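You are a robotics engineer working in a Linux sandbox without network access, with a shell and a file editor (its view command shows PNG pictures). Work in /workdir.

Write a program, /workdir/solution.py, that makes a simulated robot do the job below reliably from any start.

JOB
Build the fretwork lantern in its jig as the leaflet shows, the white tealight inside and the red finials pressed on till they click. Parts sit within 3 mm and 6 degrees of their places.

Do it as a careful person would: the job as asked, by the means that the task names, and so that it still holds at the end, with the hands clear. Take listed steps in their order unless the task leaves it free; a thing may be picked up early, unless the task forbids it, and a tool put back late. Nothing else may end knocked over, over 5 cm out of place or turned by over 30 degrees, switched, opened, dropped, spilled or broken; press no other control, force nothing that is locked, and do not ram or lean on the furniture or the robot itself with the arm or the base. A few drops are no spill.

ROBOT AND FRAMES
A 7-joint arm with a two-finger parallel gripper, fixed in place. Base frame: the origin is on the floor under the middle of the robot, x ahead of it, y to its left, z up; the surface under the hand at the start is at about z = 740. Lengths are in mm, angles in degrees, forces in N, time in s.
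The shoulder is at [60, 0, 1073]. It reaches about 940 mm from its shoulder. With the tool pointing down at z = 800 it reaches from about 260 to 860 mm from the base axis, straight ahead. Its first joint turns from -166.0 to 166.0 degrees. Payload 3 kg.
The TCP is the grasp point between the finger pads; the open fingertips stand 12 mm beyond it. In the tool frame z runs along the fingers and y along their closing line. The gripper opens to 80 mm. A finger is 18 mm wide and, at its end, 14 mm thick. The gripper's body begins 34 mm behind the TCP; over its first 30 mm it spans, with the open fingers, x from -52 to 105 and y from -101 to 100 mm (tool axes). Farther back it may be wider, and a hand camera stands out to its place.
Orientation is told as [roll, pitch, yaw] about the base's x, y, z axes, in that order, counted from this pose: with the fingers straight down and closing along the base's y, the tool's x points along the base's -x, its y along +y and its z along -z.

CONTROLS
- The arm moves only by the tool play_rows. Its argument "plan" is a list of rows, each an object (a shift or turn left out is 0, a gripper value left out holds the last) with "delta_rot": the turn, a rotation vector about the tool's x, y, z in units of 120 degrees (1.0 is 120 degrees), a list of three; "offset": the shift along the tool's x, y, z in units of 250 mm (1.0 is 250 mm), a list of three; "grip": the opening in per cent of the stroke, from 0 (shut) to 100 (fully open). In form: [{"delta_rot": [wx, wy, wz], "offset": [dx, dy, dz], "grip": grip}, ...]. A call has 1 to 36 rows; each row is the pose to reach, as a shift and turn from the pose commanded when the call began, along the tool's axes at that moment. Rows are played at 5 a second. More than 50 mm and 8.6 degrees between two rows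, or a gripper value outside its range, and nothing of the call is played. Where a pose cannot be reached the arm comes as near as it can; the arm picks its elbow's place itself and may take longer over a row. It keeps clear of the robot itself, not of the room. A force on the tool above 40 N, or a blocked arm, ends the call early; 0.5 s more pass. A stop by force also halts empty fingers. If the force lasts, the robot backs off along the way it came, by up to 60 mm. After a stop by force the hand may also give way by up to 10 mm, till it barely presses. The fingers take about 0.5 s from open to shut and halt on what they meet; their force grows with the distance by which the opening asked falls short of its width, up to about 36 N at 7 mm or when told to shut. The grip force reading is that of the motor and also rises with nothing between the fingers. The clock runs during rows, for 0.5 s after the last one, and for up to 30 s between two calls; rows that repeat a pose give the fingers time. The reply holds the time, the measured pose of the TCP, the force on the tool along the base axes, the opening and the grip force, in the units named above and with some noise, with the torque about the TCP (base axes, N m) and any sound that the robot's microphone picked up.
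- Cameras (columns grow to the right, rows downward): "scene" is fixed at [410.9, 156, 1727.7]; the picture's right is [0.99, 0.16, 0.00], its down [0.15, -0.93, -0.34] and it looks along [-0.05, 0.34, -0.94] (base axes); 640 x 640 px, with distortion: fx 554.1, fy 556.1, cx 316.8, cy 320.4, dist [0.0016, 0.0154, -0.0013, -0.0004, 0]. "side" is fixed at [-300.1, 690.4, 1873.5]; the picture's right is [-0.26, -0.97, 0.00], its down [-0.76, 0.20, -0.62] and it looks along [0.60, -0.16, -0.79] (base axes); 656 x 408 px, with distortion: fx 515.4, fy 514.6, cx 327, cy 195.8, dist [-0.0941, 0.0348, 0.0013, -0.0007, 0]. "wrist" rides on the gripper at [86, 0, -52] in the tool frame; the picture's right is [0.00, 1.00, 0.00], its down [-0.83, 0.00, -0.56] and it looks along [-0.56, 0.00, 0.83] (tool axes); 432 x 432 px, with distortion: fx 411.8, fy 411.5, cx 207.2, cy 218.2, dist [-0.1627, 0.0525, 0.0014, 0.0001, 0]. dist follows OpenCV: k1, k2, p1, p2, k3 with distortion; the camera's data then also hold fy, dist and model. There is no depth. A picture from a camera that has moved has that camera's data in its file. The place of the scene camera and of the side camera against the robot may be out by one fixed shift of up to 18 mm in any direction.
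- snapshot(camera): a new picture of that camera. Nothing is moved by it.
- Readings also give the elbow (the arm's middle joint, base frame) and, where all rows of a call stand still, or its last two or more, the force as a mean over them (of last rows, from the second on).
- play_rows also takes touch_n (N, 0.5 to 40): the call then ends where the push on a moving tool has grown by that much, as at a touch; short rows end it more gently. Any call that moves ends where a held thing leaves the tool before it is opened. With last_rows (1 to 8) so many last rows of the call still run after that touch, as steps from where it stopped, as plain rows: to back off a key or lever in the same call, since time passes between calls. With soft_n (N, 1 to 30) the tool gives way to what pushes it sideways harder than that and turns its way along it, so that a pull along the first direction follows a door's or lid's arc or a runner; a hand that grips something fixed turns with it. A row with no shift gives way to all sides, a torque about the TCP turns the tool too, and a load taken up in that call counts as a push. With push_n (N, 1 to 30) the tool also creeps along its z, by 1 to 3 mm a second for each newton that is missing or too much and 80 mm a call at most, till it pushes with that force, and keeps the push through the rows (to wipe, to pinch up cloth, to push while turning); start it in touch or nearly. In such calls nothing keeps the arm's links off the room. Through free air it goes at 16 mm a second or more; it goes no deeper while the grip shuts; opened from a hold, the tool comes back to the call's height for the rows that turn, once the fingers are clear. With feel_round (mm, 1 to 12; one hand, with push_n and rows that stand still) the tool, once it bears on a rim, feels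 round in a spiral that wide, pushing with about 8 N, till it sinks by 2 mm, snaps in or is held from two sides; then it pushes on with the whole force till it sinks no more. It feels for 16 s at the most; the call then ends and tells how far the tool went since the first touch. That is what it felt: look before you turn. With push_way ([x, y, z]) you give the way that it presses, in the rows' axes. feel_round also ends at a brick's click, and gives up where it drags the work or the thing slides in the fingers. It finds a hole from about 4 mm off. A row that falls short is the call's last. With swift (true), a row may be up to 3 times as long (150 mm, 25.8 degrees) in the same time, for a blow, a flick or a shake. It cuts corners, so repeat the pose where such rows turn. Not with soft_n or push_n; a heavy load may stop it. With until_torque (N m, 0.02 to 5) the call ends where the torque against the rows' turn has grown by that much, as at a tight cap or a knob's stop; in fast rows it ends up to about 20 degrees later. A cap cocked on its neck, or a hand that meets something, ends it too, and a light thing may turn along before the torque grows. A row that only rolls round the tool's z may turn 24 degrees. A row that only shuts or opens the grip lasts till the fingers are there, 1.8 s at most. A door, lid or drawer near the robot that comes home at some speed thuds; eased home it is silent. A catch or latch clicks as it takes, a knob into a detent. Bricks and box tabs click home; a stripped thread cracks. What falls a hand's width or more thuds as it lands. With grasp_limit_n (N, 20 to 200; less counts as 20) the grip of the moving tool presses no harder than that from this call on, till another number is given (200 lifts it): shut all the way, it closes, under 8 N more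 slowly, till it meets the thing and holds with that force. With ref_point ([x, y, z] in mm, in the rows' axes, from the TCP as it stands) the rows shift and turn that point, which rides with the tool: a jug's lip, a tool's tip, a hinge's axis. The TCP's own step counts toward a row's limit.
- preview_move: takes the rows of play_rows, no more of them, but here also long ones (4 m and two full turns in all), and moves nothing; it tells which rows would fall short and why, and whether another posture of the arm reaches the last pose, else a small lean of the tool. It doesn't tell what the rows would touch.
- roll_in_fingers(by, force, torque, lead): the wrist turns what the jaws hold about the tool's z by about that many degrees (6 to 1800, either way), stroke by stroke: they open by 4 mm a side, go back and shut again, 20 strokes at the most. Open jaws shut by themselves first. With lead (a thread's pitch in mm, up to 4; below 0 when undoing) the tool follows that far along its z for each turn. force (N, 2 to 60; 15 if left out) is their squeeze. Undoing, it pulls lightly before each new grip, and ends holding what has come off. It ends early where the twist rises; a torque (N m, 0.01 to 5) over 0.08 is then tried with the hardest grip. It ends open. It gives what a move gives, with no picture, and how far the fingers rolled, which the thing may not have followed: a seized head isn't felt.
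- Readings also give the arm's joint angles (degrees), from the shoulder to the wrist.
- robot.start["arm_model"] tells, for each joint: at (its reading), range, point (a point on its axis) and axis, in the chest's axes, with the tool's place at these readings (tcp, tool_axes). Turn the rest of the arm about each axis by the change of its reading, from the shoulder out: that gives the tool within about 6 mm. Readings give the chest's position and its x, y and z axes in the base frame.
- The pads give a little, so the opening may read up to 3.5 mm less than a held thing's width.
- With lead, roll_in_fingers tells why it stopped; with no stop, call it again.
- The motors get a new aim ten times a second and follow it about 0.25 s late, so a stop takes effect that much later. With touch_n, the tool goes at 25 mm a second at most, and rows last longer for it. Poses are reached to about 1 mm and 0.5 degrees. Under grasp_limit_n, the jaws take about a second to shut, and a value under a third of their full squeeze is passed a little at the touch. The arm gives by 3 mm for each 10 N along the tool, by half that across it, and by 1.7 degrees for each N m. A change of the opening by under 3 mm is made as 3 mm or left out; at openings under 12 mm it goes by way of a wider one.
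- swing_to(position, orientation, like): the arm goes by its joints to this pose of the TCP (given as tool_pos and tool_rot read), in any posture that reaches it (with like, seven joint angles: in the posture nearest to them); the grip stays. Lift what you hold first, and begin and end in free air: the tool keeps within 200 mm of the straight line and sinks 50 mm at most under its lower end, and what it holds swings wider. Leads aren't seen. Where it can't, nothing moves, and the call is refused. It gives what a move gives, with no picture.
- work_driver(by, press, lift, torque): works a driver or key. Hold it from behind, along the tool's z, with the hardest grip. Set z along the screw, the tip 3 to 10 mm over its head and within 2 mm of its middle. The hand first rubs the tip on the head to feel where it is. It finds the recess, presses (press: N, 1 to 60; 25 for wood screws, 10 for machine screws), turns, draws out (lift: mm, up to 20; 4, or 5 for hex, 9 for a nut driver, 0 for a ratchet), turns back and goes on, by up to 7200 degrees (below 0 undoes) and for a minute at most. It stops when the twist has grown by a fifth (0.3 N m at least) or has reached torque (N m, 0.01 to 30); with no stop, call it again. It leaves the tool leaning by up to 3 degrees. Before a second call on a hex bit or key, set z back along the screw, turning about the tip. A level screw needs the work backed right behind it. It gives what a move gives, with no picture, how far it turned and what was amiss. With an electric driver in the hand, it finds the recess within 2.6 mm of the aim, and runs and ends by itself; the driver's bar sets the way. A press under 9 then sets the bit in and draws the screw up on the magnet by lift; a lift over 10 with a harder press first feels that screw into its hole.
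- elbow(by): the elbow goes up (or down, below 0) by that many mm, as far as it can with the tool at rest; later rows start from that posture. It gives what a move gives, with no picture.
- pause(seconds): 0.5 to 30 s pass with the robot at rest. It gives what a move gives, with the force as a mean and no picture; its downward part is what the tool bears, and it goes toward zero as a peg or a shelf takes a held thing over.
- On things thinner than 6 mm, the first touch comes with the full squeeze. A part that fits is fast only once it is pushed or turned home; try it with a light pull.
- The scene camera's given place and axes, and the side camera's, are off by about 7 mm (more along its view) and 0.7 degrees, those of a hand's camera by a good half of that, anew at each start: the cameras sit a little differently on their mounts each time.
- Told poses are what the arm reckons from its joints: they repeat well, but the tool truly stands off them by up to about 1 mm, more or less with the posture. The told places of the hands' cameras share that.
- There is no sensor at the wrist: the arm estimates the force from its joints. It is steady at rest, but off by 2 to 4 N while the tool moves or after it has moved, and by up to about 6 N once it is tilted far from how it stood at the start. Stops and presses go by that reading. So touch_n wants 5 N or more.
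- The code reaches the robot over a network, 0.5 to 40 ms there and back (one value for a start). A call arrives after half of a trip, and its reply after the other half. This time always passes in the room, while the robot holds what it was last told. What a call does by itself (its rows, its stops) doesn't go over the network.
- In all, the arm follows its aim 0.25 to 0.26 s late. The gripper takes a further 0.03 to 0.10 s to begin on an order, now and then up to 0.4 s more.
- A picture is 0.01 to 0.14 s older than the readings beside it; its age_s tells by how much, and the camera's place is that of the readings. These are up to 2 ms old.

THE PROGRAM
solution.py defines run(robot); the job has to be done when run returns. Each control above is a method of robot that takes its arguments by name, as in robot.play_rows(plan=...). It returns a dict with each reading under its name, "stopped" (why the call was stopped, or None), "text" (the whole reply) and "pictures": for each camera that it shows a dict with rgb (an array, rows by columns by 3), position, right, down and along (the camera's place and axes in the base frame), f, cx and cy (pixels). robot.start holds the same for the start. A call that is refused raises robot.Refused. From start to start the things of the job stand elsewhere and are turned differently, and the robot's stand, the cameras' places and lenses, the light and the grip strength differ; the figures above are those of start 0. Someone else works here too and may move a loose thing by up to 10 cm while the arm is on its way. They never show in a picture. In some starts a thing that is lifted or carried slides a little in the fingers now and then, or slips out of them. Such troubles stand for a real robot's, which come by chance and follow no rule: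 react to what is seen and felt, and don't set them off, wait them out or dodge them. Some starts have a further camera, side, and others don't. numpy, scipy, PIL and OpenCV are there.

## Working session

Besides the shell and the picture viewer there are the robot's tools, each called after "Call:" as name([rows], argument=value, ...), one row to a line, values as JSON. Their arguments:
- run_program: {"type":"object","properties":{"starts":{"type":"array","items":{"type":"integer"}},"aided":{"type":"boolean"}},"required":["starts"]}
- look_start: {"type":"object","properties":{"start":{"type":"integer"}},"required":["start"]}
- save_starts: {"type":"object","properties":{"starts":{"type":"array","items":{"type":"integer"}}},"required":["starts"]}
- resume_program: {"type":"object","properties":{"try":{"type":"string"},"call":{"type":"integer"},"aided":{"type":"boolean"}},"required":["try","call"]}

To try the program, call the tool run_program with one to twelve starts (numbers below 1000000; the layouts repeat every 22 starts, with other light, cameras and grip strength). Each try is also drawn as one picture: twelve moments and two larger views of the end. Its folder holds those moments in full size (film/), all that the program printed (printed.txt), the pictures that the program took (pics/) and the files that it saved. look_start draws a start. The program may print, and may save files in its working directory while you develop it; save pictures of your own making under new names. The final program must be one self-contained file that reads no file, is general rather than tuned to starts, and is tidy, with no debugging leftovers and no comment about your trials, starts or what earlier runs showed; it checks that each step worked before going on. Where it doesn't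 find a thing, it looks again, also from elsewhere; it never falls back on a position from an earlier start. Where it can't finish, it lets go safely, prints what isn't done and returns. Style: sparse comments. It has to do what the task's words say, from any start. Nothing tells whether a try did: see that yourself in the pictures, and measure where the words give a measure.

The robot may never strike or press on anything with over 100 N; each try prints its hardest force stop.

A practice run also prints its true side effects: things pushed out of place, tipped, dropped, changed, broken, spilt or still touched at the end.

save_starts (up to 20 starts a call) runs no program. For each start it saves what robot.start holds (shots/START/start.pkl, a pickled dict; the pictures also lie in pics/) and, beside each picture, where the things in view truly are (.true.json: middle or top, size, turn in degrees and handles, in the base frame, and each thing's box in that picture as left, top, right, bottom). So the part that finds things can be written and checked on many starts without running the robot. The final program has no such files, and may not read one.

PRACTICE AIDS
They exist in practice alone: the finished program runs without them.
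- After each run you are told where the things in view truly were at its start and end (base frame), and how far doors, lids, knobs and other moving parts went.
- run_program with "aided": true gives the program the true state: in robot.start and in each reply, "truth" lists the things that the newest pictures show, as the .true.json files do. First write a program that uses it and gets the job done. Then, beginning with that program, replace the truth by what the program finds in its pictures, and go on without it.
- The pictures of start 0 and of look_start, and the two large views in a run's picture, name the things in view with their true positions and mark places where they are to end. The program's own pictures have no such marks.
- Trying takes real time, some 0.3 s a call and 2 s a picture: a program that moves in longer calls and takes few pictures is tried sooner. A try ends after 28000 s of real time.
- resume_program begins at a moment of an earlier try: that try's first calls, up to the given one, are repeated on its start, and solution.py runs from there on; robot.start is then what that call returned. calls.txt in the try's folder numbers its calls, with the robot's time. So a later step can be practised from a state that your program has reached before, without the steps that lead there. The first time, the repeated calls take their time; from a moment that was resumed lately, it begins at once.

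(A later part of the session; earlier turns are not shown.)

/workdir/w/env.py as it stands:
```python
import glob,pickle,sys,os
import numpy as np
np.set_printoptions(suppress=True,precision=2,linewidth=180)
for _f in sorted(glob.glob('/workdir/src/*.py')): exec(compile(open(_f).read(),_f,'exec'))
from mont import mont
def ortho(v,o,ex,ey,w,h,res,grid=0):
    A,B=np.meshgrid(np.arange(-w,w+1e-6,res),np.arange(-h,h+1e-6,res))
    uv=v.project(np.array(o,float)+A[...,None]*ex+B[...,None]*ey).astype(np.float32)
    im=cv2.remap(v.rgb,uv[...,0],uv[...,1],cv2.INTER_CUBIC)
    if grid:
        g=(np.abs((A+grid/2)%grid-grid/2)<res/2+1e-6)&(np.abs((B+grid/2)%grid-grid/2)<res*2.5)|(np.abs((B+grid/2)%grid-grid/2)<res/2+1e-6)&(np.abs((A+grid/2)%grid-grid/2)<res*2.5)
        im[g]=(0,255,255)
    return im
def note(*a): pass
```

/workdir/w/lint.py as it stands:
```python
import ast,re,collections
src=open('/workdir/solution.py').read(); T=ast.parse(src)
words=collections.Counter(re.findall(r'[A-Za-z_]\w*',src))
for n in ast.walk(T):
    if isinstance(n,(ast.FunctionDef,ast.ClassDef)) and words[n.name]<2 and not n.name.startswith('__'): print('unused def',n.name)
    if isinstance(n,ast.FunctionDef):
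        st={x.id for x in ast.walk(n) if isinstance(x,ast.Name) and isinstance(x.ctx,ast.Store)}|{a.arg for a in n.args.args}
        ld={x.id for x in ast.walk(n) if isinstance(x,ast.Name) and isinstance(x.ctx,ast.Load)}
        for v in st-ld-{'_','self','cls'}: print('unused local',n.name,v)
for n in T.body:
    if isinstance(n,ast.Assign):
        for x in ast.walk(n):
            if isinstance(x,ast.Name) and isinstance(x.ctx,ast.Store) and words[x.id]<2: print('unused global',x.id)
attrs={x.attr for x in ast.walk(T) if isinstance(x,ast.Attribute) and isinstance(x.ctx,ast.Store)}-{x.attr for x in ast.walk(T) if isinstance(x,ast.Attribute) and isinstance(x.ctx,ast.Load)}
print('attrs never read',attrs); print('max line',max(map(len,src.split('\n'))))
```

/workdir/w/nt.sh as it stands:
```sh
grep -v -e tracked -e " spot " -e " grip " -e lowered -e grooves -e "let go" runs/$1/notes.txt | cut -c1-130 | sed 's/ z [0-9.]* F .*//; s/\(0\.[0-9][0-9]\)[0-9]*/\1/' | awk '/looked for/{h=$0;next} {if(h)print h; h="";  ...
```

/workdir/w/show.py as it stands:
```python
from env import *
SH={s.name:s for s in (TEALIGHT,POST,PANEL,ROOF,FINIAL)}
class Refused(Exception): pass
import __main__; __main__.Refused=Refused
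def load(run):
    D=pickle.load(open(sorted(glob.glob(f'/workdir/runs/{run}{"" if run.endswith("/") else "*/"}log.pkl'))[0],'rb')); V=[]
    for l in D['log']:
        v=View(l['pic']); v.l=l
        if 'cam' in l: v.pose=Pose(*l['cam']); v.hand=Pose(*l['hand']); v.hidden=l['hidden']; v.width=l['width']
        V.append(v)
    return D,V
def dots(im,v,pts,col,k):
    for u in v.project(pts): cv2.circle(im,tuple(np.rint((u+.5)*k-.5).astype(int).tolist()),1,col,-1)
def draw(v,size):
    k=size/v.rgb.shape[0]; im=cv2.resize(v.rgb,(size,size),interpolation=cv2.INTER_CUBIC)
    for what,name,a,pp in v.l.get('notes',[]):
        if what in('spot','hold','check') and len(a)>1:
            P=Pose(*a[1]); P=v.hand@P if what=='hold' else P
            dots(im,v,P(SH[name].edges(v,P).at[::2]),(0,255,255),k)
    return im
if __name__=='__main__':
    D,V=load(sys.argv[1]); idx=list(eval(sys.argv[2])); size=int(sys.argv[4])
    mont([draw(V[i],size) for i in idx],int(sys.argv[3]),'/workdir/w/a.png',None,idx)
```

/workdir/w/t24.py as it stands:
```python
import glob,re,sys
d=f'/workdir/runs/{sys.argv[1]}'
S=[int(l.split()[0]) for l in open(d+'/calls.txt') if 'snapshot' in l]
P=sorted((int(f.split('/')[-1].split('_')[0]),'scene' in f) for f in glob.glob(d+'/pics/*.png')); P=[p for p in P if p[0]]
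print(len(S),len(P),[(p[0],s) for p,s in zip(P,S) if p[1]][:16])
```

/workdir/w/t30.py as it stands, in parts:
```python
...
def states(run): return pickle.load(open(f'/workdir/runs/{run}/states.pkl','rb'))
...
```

Call:
run_program(starts=[178,179,180,160,157,152,163,169,188,190,24,74], aided=true)

```text
start 178: the program ran to its end; ended at 640 s after 443 calls; force stops 0; side effects: none; picture: runs/063_start178/film.png
truly, at the start (base frame, mm): white tealight middle [711.0, -270.0, 748.0], turned 115.0 degrees; lantern roof middle [517.0, -303.0, 755.0], turned 109.0 degrees; grooved post middle [581.0, 60.0, 815.0], turned -90.0 degrees; fretwork panel middle [581.0, 180.0, 794.0], turned -90.0 degrees; grooved post middle [637.0, 60.0, 815.0], turned 0.0 degrees; fretwork panel middle [637.0, 180.0, 794.0], turned -90.0 degrees; grooved post middle [693.0, 60.0, 815.0], turned 0.0 degrees; fretwork panel middle [693.0, 180.0, 794.0], turned -90.0 degrees; grooved post middle [749.0, 60.0, 815.0], turned -90.0 degrees; fretwork panel middle [749.0, 180.0, 794.0], turned -90.0 degrees; red finial middle [558.0, -35.0, 750.0], turned -146.0 degrees; red finial middle [760.0, -366.0, 750.0], turned 37.0 degrees; red finial middle [569.0, -442.0, 750.0], turned 141.0 degrees; red finial middle [744.0, -429.0, 750.0], turned -165.0 degrees; lantern base middle [665.0, -110.0, 751.0], turned -90.0 degrees
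truly, at the end (base frame, mm): white tealight middle [665.0, -111.0, 763.0], turned 135.0 degrees; lantern roof middle [665.0, -110.0, 877.0], turned 90.0 degrees; grooved post middle [617.0, -62.0, 815.0], turned -90.0 degrees; fretwork panel middle [665.0, -62.0, 812.0], turned 180.0 degrees; grooved post middle [713.0, -62.0, 814.0], turned -180.0 degrees; fretwork panel middle [617.0, -110.0, 812.0], turned -90.0 degrees; grooved post middle [617.0, -158.0, 814.0], turned 0.0 degrees; fretwork panel middle [713.0, -110.0, 812.0], turned -90.0 degrees; grooved post middle [713.0, -158.0, 814.0], turned 90.0 degrees; fretwork panel middle [665.0, -158.0, 812.0], turned 180.0 degrees; red finial middle [713.0, -62.0, 885.0], turned 85.0 degrees; red finial middle [617.0, -62.0, 885.0], turned 121.0 degrees; red finial middle [713.0, -158.0, 885.0], turned -116.0 degrees; red finial middle [617.0, -158.0, 885.0], turned -88.0 degrees
clock 639.5 real 441 MB 214

start 179: the program ran to its end; ended at 848 s after 589 calls; force stops 0; side effects: none; picture: runs/063_start179/film.png
truly, at the start (base frame, mm): white tealight middle [867.0, -153.0, 748.0], turned -66.0 degrees; lantern roof middle [678.0, -155.0, 755.0], turned -176.0 degrees; grooved post middle [581.0, 260.0, 815.0], turned -90.0 degrees; fretwork panel middle [581.0, 380.0, 794.0], turned -90.0 degrees; grooved post middle [637.0, 260.0, 815.0], turned 0.0 degrees; fretwork panel middle [637.0, 380.0, 794.0], turned -90.0 degrees; grooved post middle [693.0, 260.0, 815.0], turned 0.0 degrees; fretwork panel middle [693.0, 380.0, 794.0], turned -90.0 degrees; grooved post middle [749.0, 260.0, 815.0], turned -90.0 degrees; fretwork panel middle [749.0, 380.0, 794.0], turned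 -90.0 degrees; red finial middle [787.0, -227.0, 750.0], turned 71.0 degrees; red finial middle [522.0, 11.0, 750.0], turned -43.0 degrees; red finial middle [837.0, -256.0, 750.0], turned -172.0 degrees; red finial middle [645.0, -11.0, 750.0], turned -148.0 degrees; lantern base middle [665.0, 90.0, 751.0], turned -90.0 degrees
truly, at the end (base frame, mm): white tealight middle [665.0, 90.0, 763.0], turned -53.0 degrees; lantern roof middle [665.0, 90.0, 877.0], turned 180.0 degrees; grooved post middle [617.0, 138.0, 814.0], turned -90.0 degrees; fretwork panel middle [665.0, 139.0, 812.0], turned 180.0 degrees; grooved post middle [713.0, 138.0, 814.0], turned 180.0 degrees; fretwork panel middle [617.0, 90.0, 812.0], turned -90.0 degrees; grooved post middle [617.0, 42.0, 814.0], turned 0.0 degrees; fretwork panel middle [713.0, 90.0, 812.0], turned -90.0 degrees; grooved post middle [713.0, 42.0, 814.0], turned 90.0 degrees; fretwork panel middle [665.0, 42.0, 812.0], turned 180.0 degrees; red finial middle [713.0, 42.0, 885.0], turned -76.0 degrees; red finial middle [617.0, 138.0, 885.0], turned 139.0 degrees; red finial middle [713.0, 138.0, 885.0], turned 163.0 degrees; red finial middle [617.0, 42.0, 885.0], turned -151.0 degrees
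clock 848.0 real 535 MB 232

start 180: the program ran to its end; ended at 776 s after 518 calls; force stops 0; side effects: none; picture: runs/063_start180/film.png
truly, at the start (base frame, mm): white tealight middle [769.0, 214.0, 748.0], turned -75.0 degrees; lantern roof middle [495.0, 238.0, 755.0], turned 104.0 degrees; grooved post middle [368.0, 524.0, 815.0], turned -45.0 degrees; fretwork panel middle [284.0, 609.0, 794.0], turned -45.0 degrees; grooved post middle [408.0, 564.0, 815.0], turned 45.0 degrees; fretwork panel middle [323.0, 648.0, 794.0], turned -45.0 degrees; grooved post middle [448.0, 603.0, 815.0], turned 45.0 degrees; fretwork panel middle [363.0, 688.0, 794.0], turned -45.0 degrees; grooved post middle [487.0, 643.0, 815.0], turned -45.0 degrees; fretwork panel middle [402.0, 728.0, 794.0], turned -45.0 degrees; red finial middle [671.0, 306.0, 750.0], turned -50.0 degrees; red finial middle [536.0, 619.0, 750.0], turned -150.0 degrees; red finial middle [713.0, 434.0, 750.0], turned -147.0 degrees; red finial middle [844.0, 280.0, 750.0], turned -110.0 degrees; lantern base middle [548.0, 463.0, 751.0], turned -45.0 degrees; leaflet middle [665.0, 690.0, 873.0], turned -44.0 degrees
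truly, at the end (base frame, mm): white tealight middle [548.0, 463.0, 763.0], turned -37.0 degrees; lantern roof middle [548.0, 463.0, 877.0], turned 135.0 degrees; grooved post middle [480.0, 463.0, 814.0], turned -45.0 degrees; fretwork panel middle [514.0, 497.0, 812.0], turned -135.0 degrees; grooved post middle [548.0, 531.0, 814.0], turned -135.0 degrees; fretwork panel middle [515.0, 429.0, 812.0], turned -45.0 degrees; grooved post middle [548.0, 395.0, 814.0], turned 45.0 degrees; fretwork panel middle [582.0, 497.0, 812.0], turned -45.0 degrees; grooved post middle [616.0, 463.0, 814.0], turned 135.0 degrees; fretwork panel middle [583.0, 430.0, 812.0], turned -135.0 degrees; red finial middle [616.0, 463.0, 885.0], turned -107.0 degrees; red finial middle [548.0, 395.0, 885.0], turned -107.0 degrees; red finial middle [480.0, 463.0, 885.0], turned -179.0 degrees; red finial middle [548.0, 531.0, 885.0], turned 145.0 degrees
clock 776.3 real 528 MB 261

start 160: the program ran to its end; ended at 635 s after 447 calls; force stops 0; side effects: none; picture: runs/063_start160/film.png
truly, at the start (base frame, mm): white tealight middle [888.0, -290.0, 748.0], turned -87.0 degrees; lantern roof middle [535.0, -259.0, 755.0], turned -57.0 degrees; grooved post middle [581.0, 210.0, 815.0], turned -90.0 degrees; fretwork panel middle [581.0, 330.0, 794.0], turned -90.0 degrees; grooved post middle [637.0, 210.0, 815.0], turned 0.0 degrees; fretwork panel middle [637.0, 330.0, 794.0], turned -90.0 degrees; grooved post middle [693.0, 210.0, 815.0], turned 0.0 degrees; fretwork panel middle [693.0, 330.0, 794.0], turned -90.0 degrees; grooved post middle [749.0, 210.0, 815.0], turned -90.0 degrees; fretwork panel middle [749.0, 330.0, 794.0], turned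 -90.0 degrees; red finial middle [763.0, -104.0, 750.0], turned -139.0 degrees; red finial middle [658.0, -95.0, 750.0], turned -161.0 degrees; red finial middle [721.0, -277.0, 750.0], turned 145.0 degrees; red finial middle [606.0, -75.0, 750.0], turned 91.0 degrees; lantern base middle [665.0, 40.0, 751.0], turned -90.0 degrees
truly, at the end (base frame, mm): white tealight middle [665.0, 40.0, 763.0], turned 118.0 degrees; lantern roof middle [665.0, 40.0, 877.0], turned 0.0 degrees; grooved post middle [617.0, 88.0, 815.0], turned -90.0 degrees; fretwork panel middle [665.0, 88.0, 812.0], turned 180.0 degrees; grooved post middle [713.0, 88.0, 814.0], turned -180.0 degrees; fretwork panel middle [617.0, 40.0, 812.0], turned -90.0 degrees; grooved post middle [617.0, -8.0, 814.0], turned 1.0 degrees; fretwork panel middle [713.0, 40.0, 812.0], turned -90.0 degrees; grooved post middle [713.0, -8.0, 815.0], turned 90.0 degrees; fretwork panel middle [665.0, -7.0, 812.0], turned -180.0 degrees; red finial middle [617.0, -8.0, 885.0], turned -92.0 degrees; red finial middle [617.0, 88.0, 885.0], turned 104.0 degrees; red finial middle [713.0, -8.0, 885.0], turned -92.0 degrees; red finial middle [713.0, 88.0, 885.0], turned 151.0 degrees
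clock 635.1 real 419 MB 217

start 157: the program ran to its end; ended at 806 s after 567 calls; force stops 0; side effects: none; picture: runs/063_start157/film.png
truly, at the start (base frame, mm): white tealight middle [867.0, -153.0, 748.0], turned -66.0 degrees; lantern roof middle [678.0, -156.0, 755.0], turned -176.0 degrees; grooved post middle [581.0, 260.0, 815.0], turned -90.0 degrees; fretwork panel middle [581.0, 380.0, 794.0], turned -90.0 degrees; grooved post middle [637.0, 260.0, 815.0], turned 0.0 degrees; fretwork panel middle [637.0, 380.0, 794.0], turned -90.0 degrees; grooved post middle [693.0, 260.0, 815.0], turned 0.0 degrees; fretwork panel middle [693.0, 380.0, 794.0], turned -90.0 degrees; grooved post middle [749.0, 260.0, 815.0], turned -90.0 degrees; fretwork panel middle [749.0, 380.0, 794.0], turned -90.0 degrees; red finial middle [787.0, -228.0, 750.0], turned 71.0 degrees; red finial middle [522.0, 11.0, 750.0], turned -43.0 degrees; red finial middle [837.0, -256.0, 750.0], turned -172.0 degrees; red finial middle [645.0, -11.0, 750.0], turned -148.0 degrees
truly, at the end (base frame, mm): white tealight middle [665.0, 91.0, 763.0], turned -46.0 degrees; lantern roof middle [665.0, 90.0, 877.0], turned -180.0 degrees; grooved post middle [617.0, 138.0, 815.0], turned -89.0 degrees; fretwork panel middle [666.0, 138.0, 812.0], turned 180.0 degrees; grooved post middle [713.0, 138.0, 814.0], turned -180.0 degrees; fretwork panel middle [617.0, 90.0, 812.0], turned -90.0 degrees; grooved post middle [617.0, 42.0, 814.0], turned 0.0 degrees; fretwork panel middle [713.0, 90.0, 812.0], turned -90.0 degrees; grooved post middle [713.0, 43.0, 814.0], turned 90.0 degrees; fretwork panel middle [665.0, 42.0, 812.0], turned -180.0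 degrees; red finial middle [713.0, 43.0, 885.0], turned -58.0 degrees; red finial middle [617.0, 138.0, 885.0], turned 44.0 degrees; red finial middle [713.0, 138.0, 885.0], turned 133.0 degrees; red finial middle [617.0, 42.0, 885.0], turned -152.0 degrees
clock 806.1 real 532 MB 247

start 152: the program ran to its end; ended at 393 s after 247 calls; force stops 0; side effects: none; picture: runs/063_start152/film.png
truly, at the start (base frame, mm): white tealight middle [858.0, 358.0, 748.0], turned 159.0 degrees; lantern roof middle [601.0, 216.0, 755.0], turned -148.0 degrees; grooved post middle [368.0, 524.0, 815.0], turned -45.0 degrees; fretwork panel middle [284.0, 609.0, 794.0], turned -45.0 degrees; grooved post middle [408.0, 564.0, 815.0], turned 45.0 degrees; fretwork panel middle [323.0, 648.0, 794.0], turned -45.0 degrees; grooved post middle [448.0, 603.0, 815.0], turned 45.0 degrees; fretwork panel middle [363.0, 688.0, 794.0], turned -45.0 degrees; grooved post middle [487.0, 643.0, 815.0], turned -45.0 degrees; fretwork panel middle [402.0, 728.0, 794.0], turned -45.0 degrees; red finial middle [412.0, 343.0, 750.0], turned 51.0 degrees; red finial middle [688.0, 469.0, 750.0], turned 145.0 degrees; red finial middle [673.0, 367.0, 750.0], turned -58.0 degrees; red finial middle [485.0, 353.0, 750.0], turned 32.0 degrees
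truly, at the end (base frame, mm): white tealight middle [549.0, 464.0, 763.0], turned -66.0 degrees; lantern roof middle [601.0, 216.0, 755.0], turned -148.0 degrees; grooved post middle [548.0, 531.0, 814.0], turned -135.0 degrees; fretwork panel middle [284.0, 609.0, 794.0], turned -45.0 degrees; grooved post middle [548.0, 396.0, 814.0], turned 45.0 degrees; fretwork panel middle [323.0, 648.0, 794.0], turned -45.0 degrees; grooved post middle [616.0, 464.0, 814.0], turned 135.0 degrees; fretwork panel middle [363.0, 688.0, 794.0], turned -45.0 degrees; grooved post middle [533.0, 667.0, 750.0], turned -117.0 degrees; fretwork panel middle [402.0, 728.0, 794.0], turned -45.0 degrees; red finial middle [412.0, 343.0, 750.0], turned 51.0 degrees; red finial middle [688.0, 469.0, 750.0], turned 145.0 degrees; red finial middle [673.0, 367.0, 750.0], turned -58.0 degrees; red finial middle [485.0, 353.0, 750.0], turned 32.0 degrees; leaflet middle [694.0, 679.0, 873.0], turned -38.0 degrees; lantern base middle [548.0, 464.0, 751.0], turned -45.0 degrees
Stopped: limit. Not built in: post, panel, panel, panel, panel, roof, finial, finial, finial, finial.
clock 393.4 real 354 MB 278

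start 163: the program ran to its end; ended at 667 s after 467 calls; force stops 0; side effects: none; picture: runs/063_start163/film.png
truly, at the start (base frame, mm): white tealight middle [628.0, -410.0, 748.0], turned 151.0 degrees; lantern roof middle [636.0, -275.0, 755.0], turned -7.0 degrees; grooved post middle [581.0, 110.0, 815.0], turned -90.0 degrees; fretwork panel middle [581.0, 230.0, 794.0], turned -90.0 degrees; grooved post middle [637.0, 110.0, 815.0], turned 0.0 degrees; fretwork panel middle [637.0, 230.0, 794.0], turned -90.0 degrees; grooved post middle [693.0, 110.0, 815.0], turned 0.0 degrees; fretwork panel middle [693.0, 230.0, 794.0], turned -90.0 degrees; grooved post middle [749.0, 110.0, 815.0], turned -90.0 degrees; fretwork panel middle [749.0, 230.0, 794.0], turned -90.0 degrees; red finial middle [794.0, -320.0, 750.0], turned 107.0 degrees; red finial middle [790.0, -14.0, 750.0], turned -8.0 degrees; red finial middle [746.0, -197.0, 750.0], turned -164.0 degrees; red finial middle [685.0, -396.0, 750.0], turned -16.0 degrees
truly, at the end (base frame, mm): white tealight middle [665.0, -59.0, 763.0], turned 177.0 degrees; lantern roof middle [665.0, -60.0, 877.0], turned 0.0 degrees; grooved post middle [617.0, -12.0, 815.0], turned -90.0 degrees; fretwork panel middle [666.0, -12.0, 812.0], turned -180.0 degrees; grooved post middle [713.0, -12.0, 814.0], turned -179.0 degrees; fretwork panel middle [617.0, -60.0, 812.0], turned -90.0 degrees; grooved post middle [618.0, -108.0, 814.0], turned 1.0 degrees; fretwork panel middle [713.0, -60.0, 812.0], turned -90.0 degrees; grooved post middle [714.0, -108.0, 815.0], turned 91.0 degrees; fretwork panel middle [666.0, -108.0, 812.0], turned -180.0 degrees; red finial middle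 [713.0, -12.0, 885.0], turned 121.0 degrees; red finial middle [618.0, -108.0, 885.0], turned -137.0 degrees; red finial middle [714.0, -108.0, 885.0], turned -111.0 degrees; red finial middle [617.0, -12.0, 885.0], turned 89.0 degrees
clock 667.0 real 434 MB 201

start 169: the program ran to its end; ended at 716 s after 499 calls; force stops 0; side effects: none; picture: runs/063_start169/film.png
truly, at the start (base frame, mm): white tealight middle [682.0, -180.0, 748.0], turned 43.0 degrees; lantern roof middle [483.0, -147.0, 755.0], turned 171.0 degrees; grooved post middle [581.0, 160.0, 815.0], turned -90.0 degrees; fretwork panel middle [581.0, 280.0, 794.0], turned -90.0 degrees; grooved post middle [637.0, 160.0, 815.0], turned 0.0 degrees; fretwork panel middle [637.0, 280.0, 794.0], turned -90.0 degrees; grooved post middle [693.0, 160.0, 815.0], turned 0.0 degrees; fretwork panel middle [693.0, 280.0, 794.0], turned -90.0 degrees; grooved post middle [749.0, 160.0, 815.0], turned -90.0 degrees; fretwork panel middle [749.0, 280.0, 794.0], turned -90.0 degrees; red finial middle [810.0, 221.0, 750.0], turned -119.0 degrees; red finial middle [803.0, -189.0, 750.0], turned 99.0 degrees; red finial middle [649.0, -318.0, 750.0], turned 28.0 degrees; red finial middle [577.0, -252.0, 750.0], turned -111.0 degrees
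truly, at the end (base frame, mm): white tealight middle [664.0, -11.0, 763.0], turned 61.0 degrees; lantern roof middle [665.0, -11.0, 877.0], turned -180.0 degrees; grooved post middle [617.0, 38.0, 814.0], turned -89.0 degrees; fretwork panel middle [666.0, 38.0, 812.0], turned 180.0 degrees; grooved post middle [713.0, 37.0, 814.0], turned 180.0 degrees; fretwork panel middle [617.0, -10.0, 812.0], turned -90.0 degrees; grooved post middle [617.0, -58.0, 814.0], turned 1.0 degrees; fretwork panel middle [712.0, -11.0, 812.0], turned -90.0 degrees; grooved post middle [713.0, -59.0, 814.0], turned 91.0 degrees; fretwork panel middle [665.0, -58.0, 812.0], turned 180.0 degrees; red finial middle [713.0, 37.0, 885.0], turned 88.0 degrees; red finial middle [713.0, -59.0, 885.0], turned -110.0 degrees; red finial middle [617.0, 38.0, 885.0], turned 90.0 degrees; red finial middle [617.0, -58.0, 885.0], turned -86.0 degrees
clock 715.9 real 454 MB 254

start 188: the program ran to its end; ended at 774 s after 538 calls; force stops 0; side effects: none; picture: runs/063_start188/film.png
truly, at the start (base frame, mm): white tealight middle [635.0, -343.0, 748.0], turned 43.0 degrees; lantern roof middle [489.0, -129.0, 755.0], turned 29.0 degrees; grooved post middle [581.0, 160.0, 815.0], turned -90.0 degrees; fretwork panel middle [581.0, 280.0, 794.0], turned -90.0 degrees; grooved post middle [637.0, 160.0, 815.0], turned 0.0 degrees; fretwork panel middle [637.0, 280.0, 794.0], turned -90.0 degrees; grooved post middle [693.0, 160.0, 815.0], turned 0.0 degrees; fretwork panel middle [693.0, 280.0, 794.0], turned -90.0 degrees; grooved post middle [749.0, 160.0, 815.0], turned -90.0 degrees; fretwork panel middle [749.0, 280.0, 794.0], turned -90.0 degrees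; red finial middle [542.0, 31.0, 750.0], turned -147.0 degrees; red finial middle [753.0, -123.0, 750.0], turned 35.0 degrees; red finial middle [761.0, -239.0, 750.0], turned 140.0 degrees; red finial middle [897.0, -275.0, 750.0], turned -90.0 degrees; lantern base middle [665.0, -10.0, 751.0], turned -90.0 degrees
truly, at the end (base frame, mm): white tealight middle [666.0, -9.0, 763.0], turned 69.0 degrees; lantern roof middle [665.0, -10.0, 877.0], turned 0.0 degrees; grooved post middle [618.0, 38.0, 815.0], turned -90.0 degrees; fretwork panel middle [666.0, 39.0, 812.0], turned 180.0 degrees; grooved post middle [714.0, 38.0, 814.0], turned 179.0 degrees; fretwork panel middle [617.0, -9.0, 812.0], turned -90.0 degrees; grooved post middle [617.0, -57.0, 814.0], turned 0.0 degrees; fretwork panel middle [713.0, -10.0, 812.0], turned -90.0 degrees; grooved post middle [713.0, -58.0, 815.0], turned 91.0 degrees; fretwork panel middle [665.0, -57.0, 812.0], turned 180.0 degrees; red finial middle [713.0, -58.0, 885.0], turned 11.0 degrees; red finial middle [714.0, 38.0, 885.0], turned 125.0 degrees; red finial middle [618.0, 38.0, 885.0], turned 123.0 degrees; red finial middle [617.0, -57.0, 885.0], turned -71.0 degrees
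clock 773.9 real 526 MB 230

start 190: the program ran to its end; ended at 643 s after 454 calls; force stops 0; side effects: none; picture: runs/063_start190/film.png
truly, at the start (base frame, mm): white tealight middle [654.0, -201.0, 748.0], turned 60.0 degrees; lantern roof middle [510.0, -214.0, 755.0], turned 60.0 degrees; grooved post middle [581.0, 160.0, 815.0], turned -90.0 degrees; fretwork panel middle [581.0, 280.0, 794.0], turned -90.0 degrees; grooved post middle [637.0, 160.0, 815.0], turned 0.0 degrees; fretwork panel middle [637.0, 280.0, 794.0], turned -90.0 degrees; grooved post middle [693.0, 160.0, 815.0], turned 0.0 degrees; fretwork panel middle [693.0, 280.0, 794.0], turned -90.0 degrees; grooved post middle [749.0, 160.0, 815.0], turned -90.0 degrees; fretwork panel middle [749.0, 280.0, 794.0], turned -90.0 degrees; red finial middle [810.0, -414.0, 750.0], turned 155.0 degrees; red finial middle [890.0, -135.0, 750.0], turned -96.0 degrees; red finial middle [533.0, 64.0, 750.0], turned -172.0 degrees; red finial middle [820.0, -298.0, 750.0], turned 112.0 degrees; lantern base middle [665.0, -10.0, 751.0], turned -90.0 degrees
truly, at the end (base frame, mm): white tealight middle [665.0, -10.0, 763.0], turned 64.0 degrees; lantern roof middle [665.0, -9.0, 877.0], turned 90.0 degrees; grooved post middle [617.0, 38.0, 815.0], turned -90.0 degrees; fretwork panel middle [666.0, 38.0, 812.0], turned -180.0 degrees; grooved post middle [713.0, 39.0, 814.0], turned -180.0 degrees; fretwork panel middle [617.0, -10.0, 812.0], turned -90.0 degrees; grooved post middle [617.0, -57.0, 814.0], turned 0.0 degrees; fretwork panel middle [713.0, -10.0, 812.0], turned -90.0 degrees; grooved post middle [713.0, -57.0, 815.0], turned 90.0 degrees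; fretwork panel middle [665.0, -58.0, 812.0], turned 180.0 degrees; red finial middle [713.0, 39.0, 885.0], turned 124.0 degrees; red finial middle [713.0, -57.0, 885.0], turned -106.0 degrees; red finial middle [617.0, -57.0, 885.0], turned -149.0 degrees; red finial middle [617.0, 38.0, 885.0], turned 121.0 degrees
clock 643.1 real 425 MB 208

start 24: the program ran to its end; ended at 788 s after 554 calls; force stops 0; side effects: none; picture: runs/063_start24/film.png
truly, at the start (base frame, mm): white tealight middle [711.0, -270.0, 748.0], turned 115.0 degrees; lantern roof middle [517.0, -303.0, 755.0], turned 109.0 degrees; grooved post middle [581.0, 60.0, 815.0], turned -90.0 degrees; fretwork panel middle [581.0, 180.0, 794.0], turned -90.0 degrees; grooved post middle [637.0, 60.0, 815.0], turned 0.0 degrees; fretwork panel middle [637.0, 180.0, 794.0], turned -90.0 degrees; grooved post middle [693.0, 60.0, 815.0], turned 0.0 degrees; fretwork panel middle [693.0, 180.0, 794.0], turned -90.0 degrees; grooved post middle [749.0, 60.0, 815.0], turned -90.0 degrees; fretwork panel middle [749.0, 180.0, 794.0], turned -90.0 degrees; red finial middle [558.0, -35.0, 750.0], turned -146.0 degrees; red finial middle [760.0, -366.0, 750.0], turned 37.0 degrees; red finial middle [569.0, -442.0, 750.0], turned 141.0 degrees; red finial middle [744.0, -429.0, 750.0], turned -165.0 degrees; long pine arm middle [675.0, -570.0, 751.0], turned 0.0 degrees
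truly, at the end (base frame, mm): white tealight middle [664.0, -111.0, 763.0], turned 134.0 degrees; lantern roof middle [665.0, -110.0, 877.0], turned 90.0 degrees; grooved post middle [617.0, -62.0, 815.0], turned -90.0 degrees; fretwork panel middle [666.0, -62.0, 812.0], turned 180.0 degrees; grooved post middle [713.0, -63.0, 814.0], turned 180.0 degrees; fretwork panel middle [617.0, -111.0, 812.0], turned -90.0 degrees; grooved post middle [617.0, -158.0, 814.0], turned 0.0 degrees; fretwork panel middle [713.0, -110.0, 812.0], turned -90.0 degrees; grooved post middle [713.0, -158.0, 815.0], turned 89.0 degrees; fretwork panel middle [665.0, -158.0, 812.0], turned 180.0 degrees; red finial middle [617.0, -158.0, 885.0], turned -166.0 degrees; red finial middle [713.0, -63.0, 885.0], turned 93.0 degrees; red finial middle [713.0, -158.0, 885.0], turned -89.0 degrees; red finial middle [617.0, -63.0, 885.0], turned 74.0 degrees
clock 787.9 real 520 MB 244

start 74: the program ran to its end; ended at 741 s after 518 calls; force stops 0; side effects: none; picture: runs/063_start74/film.png
truly, at the start (base frame, mm): white tealight middle [901.0, -232.0, 748.0], turned 4.0 degrees; lantern roof middle [621.0, -167.0, 755.0], turned -87.0 degrees; grooved post middle [581.0, 210.0, 815.0], turned -90.0 degrees; fretwork panel middle [581.0, 330.0, 794.0], turned -90.0 degrees; grooved post middle [637.0, 210.0, 815.0], turned 0.0 degrees; fretwork panel middle [637.0, 330.0, 794.0], turned -90.0 degrees; grooved post middle [693.0, 210.0, 815.0], turned 0.0 degrees; fretwork panel middle [693.0, 330.0, 794.0], turned -90.0 degrees; grooved post middle [749.0, 210.0, 815.0], turned -90.0 degrees; fretwork panel middle [749.0, 330.0, 794.0], turned -90.0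 degrees; red finial middle [752.0, -181.0, 750.0], turned -21.0 degrees; red finial middle [501.0, 48.0, 750.0], turned -92.0 degrees; red finial middle [752.0, -287.0, 750.0], turned 175.0 degrees; red finial middle [525.0, -24.0, 750.0], turned 127.0 degrees; long pine arm middle [675.0, -420.0, 751.0], turned 0.0 degrees
truly, at the end (base frame, mm): white tealight middle [665.0, 40.0, 763.0], turned -163.0 degrees; lantern roof middle [666.0, 40.0, 877.0], turned -90.0 degrees; grooved post middle [618.0, 88.0, 815.0], turned -90.0 degrees; fretwork panel middle [666.0, 88.0, 812.0], turned 180.0 degrees; grooved post middle [714.0, 87.0, 814.0], turned 180.0 degrees; fretwork panel middle [617.0, 40.0, 812.0], turned -90.0 degrees; grooved post middle [617.0, -8.0, 814.0], turned 0.0 degrees; fretwork panel middle [713.0, 40.0, 812.0], turned -90.0 degrees; grooved post middle [713.0, -9.0, 815.0], turned 91.0 degrees; fretwork panel middle [665.0, -8.0, 812.0], turned 180.0 degrees; red finial middle [618.0, 88.0, 885.0], turned 102.0 degrees; red finial middle [714.0, 87.0, 885.0], turned 88.0 degrees; red finial middle [617.0, -8.0, 885.0], turned -96.0 degrees; red finial middle [713.0, -8.0, 885.0], turned -110.0 degrees
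clock 740.5 real 471 MB 250
```

```bash
cd /workdir; cp final_v9.py solution.py; for s in 178 179 180 160 157 163 169 188 190 24 74; do echo "== $s: $(grep -e MISHAP -e SLID -e 'press p' -e 'press r' runs/063_start$s/notes.txt | cut -c1-75 | sed 's/ call.*//; s/ z .*//' | tr '\n' '|')"; done; bash w/nt.sh 063_start152 40; python3 w/t24.py 063_start152
```

```text
== 178: 
== 179:   85.8 #15 MISHAP  stopped in row 2: the held thing left the tool; the comm| 264.8 #27 MISHAP  the post does not go in| 268.6 #27 MISHAP  the held thing left the tool; the commanded pose is now | 582.9 #50 press panel None [0.13 0.34 0.36]|
== 180:  158.1 #19 press post None [0.14 0.29 0.31]| 432.9 #38 MISHAP  stopped in row 4: the held thing left the tool; the comm| 524.7 #48 press roof None [-0.02 -0.41  0.12]| 591.9 #54 MISHAP  the held thing left the tool; the commanded pose is now |
== 160: 
== 157:  189.8 #22 press post None [0.55 0.06 0.13]| 297.1 #31 MISHAP  the panel slipped in the fingers| 389.8 #42 MISHAP  the held thing left the tool; the commanded pose is now |
== 163: 
== 169:   87.1 #16 hold tealight SLID 1.3333333333333333| 321.9 #32 press panel None [ 0.98 -0.31  0.01]| 447.5 #43 MISHAP  the finial is not where it was| 504.0 #46 MISHAP  the held thing left the tool; the commanded pose is now |
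== 188:  188.4 #20 press post None [0.34 0.06 0.07]| 205.7 #22 MISHAP  the post slipped in the fingers| 572.3 #53 MISHAP  the finial slipped in the fingers|
== 190: 
== 24:  232.5 #26 MISHAP  the post slipped in the fingers| 328.6 #38 MISHAP  the panel slipped in the fingers| 548.1 #60 MISHAP  the finial is not where it was|
== 74:  576.1 #51 MISHAP  the held thing left the tool; the commanded pose is now | 614.6 #54 MISHAP  the finial sits askew in the fingers|
   5.7 #0 bench  0.85 0.7022900763358778 0.7142857142857143
mount [-6.11 -0.74  5.22 -0.22 -0.27 -0.02] je [ 0.    0.05  0.08  0.01  0.02  0.01 -0.06] site [547.02 463.92 739.57] 45.12 base 
  86.2 #15 REFUSED  [  25.6   66.7   -2.5   61.2   -4.6   13.9 -170.4] [31.84 50.06  4.5  77.96 30.26 74.78 46.78] it found no way
 101.4 #16 slip  0.0 56.483253947940796 56.483253947940796 [56.48] call 72
 109.5 #17 check tealight 0.92 [ 1.1  -0.34 -0.1 ]
 134.6    >> the held thing left the tool; the commanded pose is now the measured one {} None
 134.6 #19 MISHAP  the held thing left the tool; the commanded pose is now the measured one call 94
   true grooved post [134. 153.  10.] 90 -162
 205.8 #30 looked for  post 0.24 [138.59 167.29  12.25] [0.1  0.99 0.06]
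 258.8 #33 check post 1.00 [-0.15 -0.46 -0.04]
 286.6 #35 check post 0.98 [ 0.19  0.3  -0.8 ]
 312.8 #37 check post 0.87 [ 0.23 -0.17  0.11]
   true grooved post [134. 153.  10.] 90 -162
 393.4 #51 looked for  post 0.78 [133.5  152.03  10.03] [-0.07  1.    0.  ]
   FOUND err [-0.5  1.2  0.4] tilt 90 89.8
 393.4 #51 take down post 4
Traceback (most recent call last):
  File "solution.py", line 1751, in run
    builder.build()
    ~~~~~~~~~~~~~^^
  File "solution.py", line 1743, in build
    self.persist(self.advance)
    ~~~~~~~~~~~~^^^^^^^^^^^^^^
  File "solution.py", line 1733, in persist
    return step()
  File "solution.py", line 1725, in advance
    self.build_next()
    ~~~~~~~~~~~~~~~^^
  File "solution.py", line 1711, in build_next
    if not moved[-1] and not any(self.dislodge(part) for part in parts if part.astray):
                             ~~~^^^^^^^^^^^^^^^^^^^^^^^^^^^^^^^^^^^^^^^^^^^^^^^^^^^^^^
  File "solution.py", line 1711, in <genexpr>
    if not moved[-1] and not any(self.dislodge(part) for part in parts if part.astray):
                                 ~~~~~~~~~~~~~^^^^^^
  File "solution.py", line 1681, in dislodge
    return part.shape is POST and self.make_room(part) or self.take_down(part) or self.jog(part)
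                                                          ~~~~~~~~~~~~~~^^^^^^
  File "solution.py", line 1669, in take_down
    if not (shape is not ROOF and self.put_in_rack(last) or shape is not POST and self.lay_aside(last)):
                                  ~~~~~~~~~~~~~~~~^^^^^^
52 52 [(6, 5), (70, 58), (101, 83), (120, 99), (165, 138), (237, 204), (241, 208), (245, 212)]
```

```bash
cd /workdir; grep -n "tracked\|looked" runs/063_start152/notes.txt | cut -c1-150; python3 w/show.py 063_start152/ "[20,21,22,23,24,25,26,27,28,29,30,51]" 6 310; python3 - <<'EOF'
import pickle
S=pickle.load(open('/workdir/runs/063_start152/states.pkl','rb')); print(list(S)); print(S[94]['leaflet'])
EOF
```

```text
19: 158.7 #23 tracked  [16.7  15.77 15.59] [0.41 0.3  0.69 0.23 0.32 0.54 0.37 0.39 0.3  0.21] z 1078.7 F [ 0.8 -1.1 -1.9] 
20: 158.7 #23 looked for  post 0.6923076923076923 [142.58 115.13 -58.42] [ 0.06  0.17 -0.98] z 1078.7 F [ 0.8 -1.1 -1.9] 
21: 184.8 #27 tracked  [36.14 34.1  33.68] [0.17 0.14 0.17 0.14 0.15 0.15 0.16 0.21 0.12 0.17 0.27] z 876.1 F [ 2.5 -0.5  0.9] 
22: 184.8 #27 looked for  post 0.2711864406779661 [141.58 115.44 -55.58] [ 0.07  0.16 -0.99] z 876.1 F [ 2.5 -0.5  0.9] 
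23: 205.8 #30 tracked  [45.96 45.53 45.18] [0.25 0.24 0.23 0.18 0.14 0.18 0.11 0.16 0.15 0.16 0.17] z 837.8 F [-0.3  0.   2.4] 
24: 205.8 #30 looked for  post 0.2469352014010508 [138.59 167.29  12.25] [0.1  0.99 0.06] z 837.8 F [-0.3  0.   2.4] 
38: 345.9 #43 tracked  [10.83  9.22  8.31] [0.31 0.52 0.31 0.42 0.35 0.29 0.43 0.38 0.46] z 1060.7 F [-1.  -0.2  0.3] 
39: 345.9 #43 looked for  post 0.5172413793103449 [140.88 131.39 -52.28] [ 0.17  0.13 -0.98] z 1060.7 F [-1.  -0.2  0.3] 
40: 369.4 #47 tracked  [86.53 32.29 31.34] [0.7  0.52 0.54 0.15 0.12 0.24 0.16 0.16 0.32 0.16] z 882.8 F [2.1 0.7 2.7] 
41: 369.4 #47 looked for  post 0.6979166666666666 [133.56 152.09  10.18] [-0.06  1.    0.  ] z 882.8 F [2.1 0.7 2.7] 
42: 393.4 #51 tracked  [69.62 68.18 59.97] [0.29 0.3  0.26 0.28 0.26 0.29 0.15 0.12 0.17 0.78] z 885.6 F [-0.4 -0.2 -0.2] 
43: 393.4 #51 looked for  post 0.7811846689895471 [133.5  152.03  10.03] [-0.07  1.    0.  ] z 885.6 F [-0.4 -0.2 -0.2] 
[66, 72, 76, 92, 94, 148, 158, 169, 178, 191, 199]
([161.36132814453958, 36.186000937435374, -0.00022040170927084546], [[0.9919581111115402, -0.12656660615721907, -2.422857139429369e-06], [0.1265666061146359, 0.9919581110314393, -1.3250011182760022e-05], [4.080381738274531e-06, 1.2836803259819222e-05, 0.9999999999092835]])
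```

View /workdir/w/a.png

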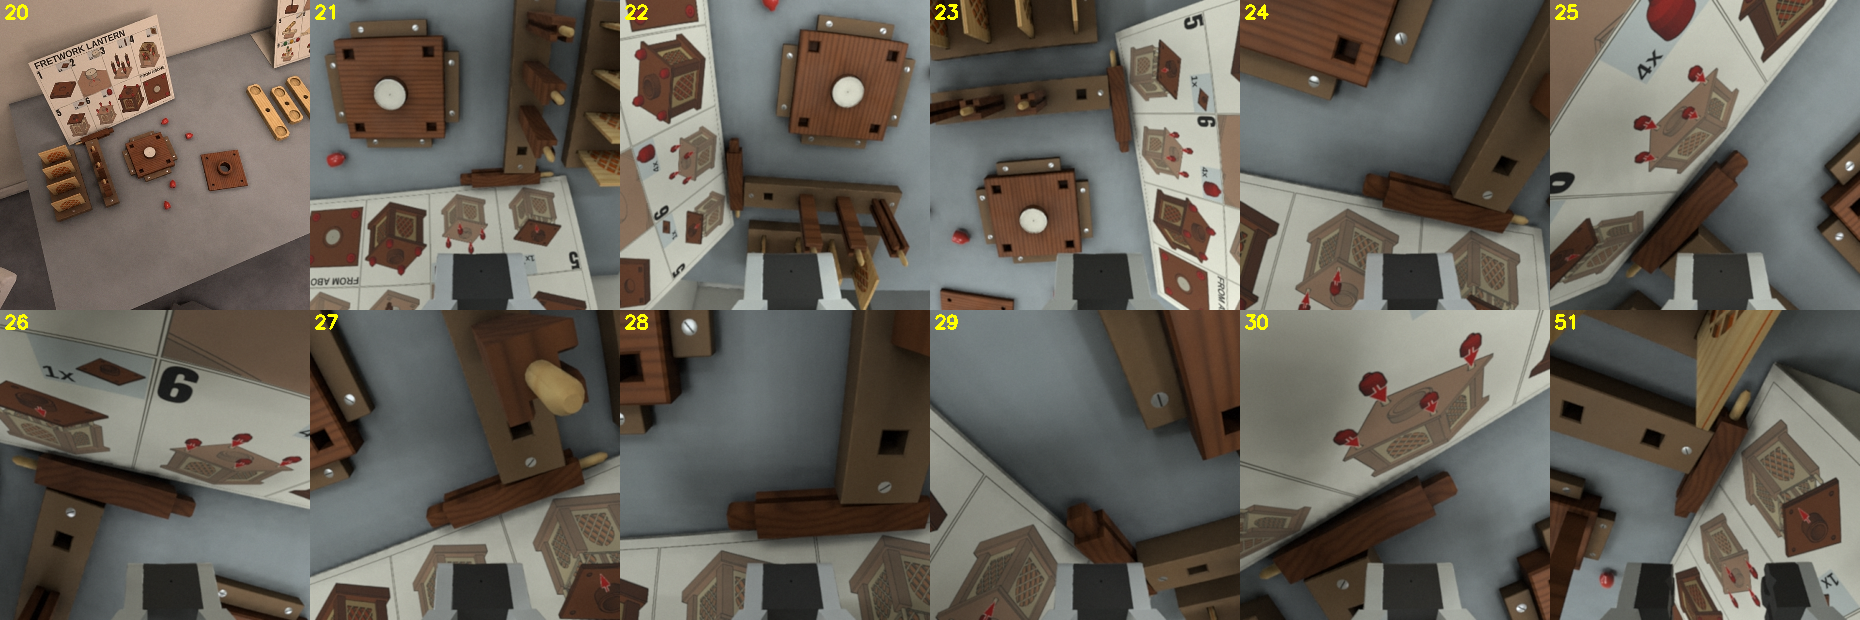

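```bash
cd /workdir && cmp solution.py final_v9.py && echo same && python3 w/lint.py; wc solution.py; grep -n "open(\|pickle\|truth\|imwrite\|np.save\|np.load\|note(" solution.py; grep -n "#" solution.py | head -80
```

```text
same
unused def run
unused local __radd__ zero
attrs never read set()
max line 151
 1733 11138 88527 solution.py
145:# ---------------------------------------------------------------- pictures
395:# ---------------------------------------------------------------- the arm
487:# ---------------------------------------------------------------- the kit
488:# The site's frame lies on the table under the jig's middle, with y toward the racks.
612:# ---------------------------------------------------------------- keeping clear
674:# ---------------------------------------------------------------- the things on the table
878:# ---------------------------------------------------------------- finding the way
920:            # Where the hand can rise no further, the shoulder lifts the whole arm.
1021:# ---------------------------------------------------------------- grasps
1134:# ---------------------------------------------------------------- taking and placing
1273:                # A touch above where the place begins tells how far the part has slid.
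1355:# ---------------------------------------------------------------- putting things right
1364:        # Between the jig and the racks it may be free to slide only along them.
1573:            # It may come free once its neighbours have left the rack.
1578:# ---------------------------------------------------------------- the job
1584:# The parts in the leaflet's order, each with the poses on the base in which it may end, and how deep it enters.
```

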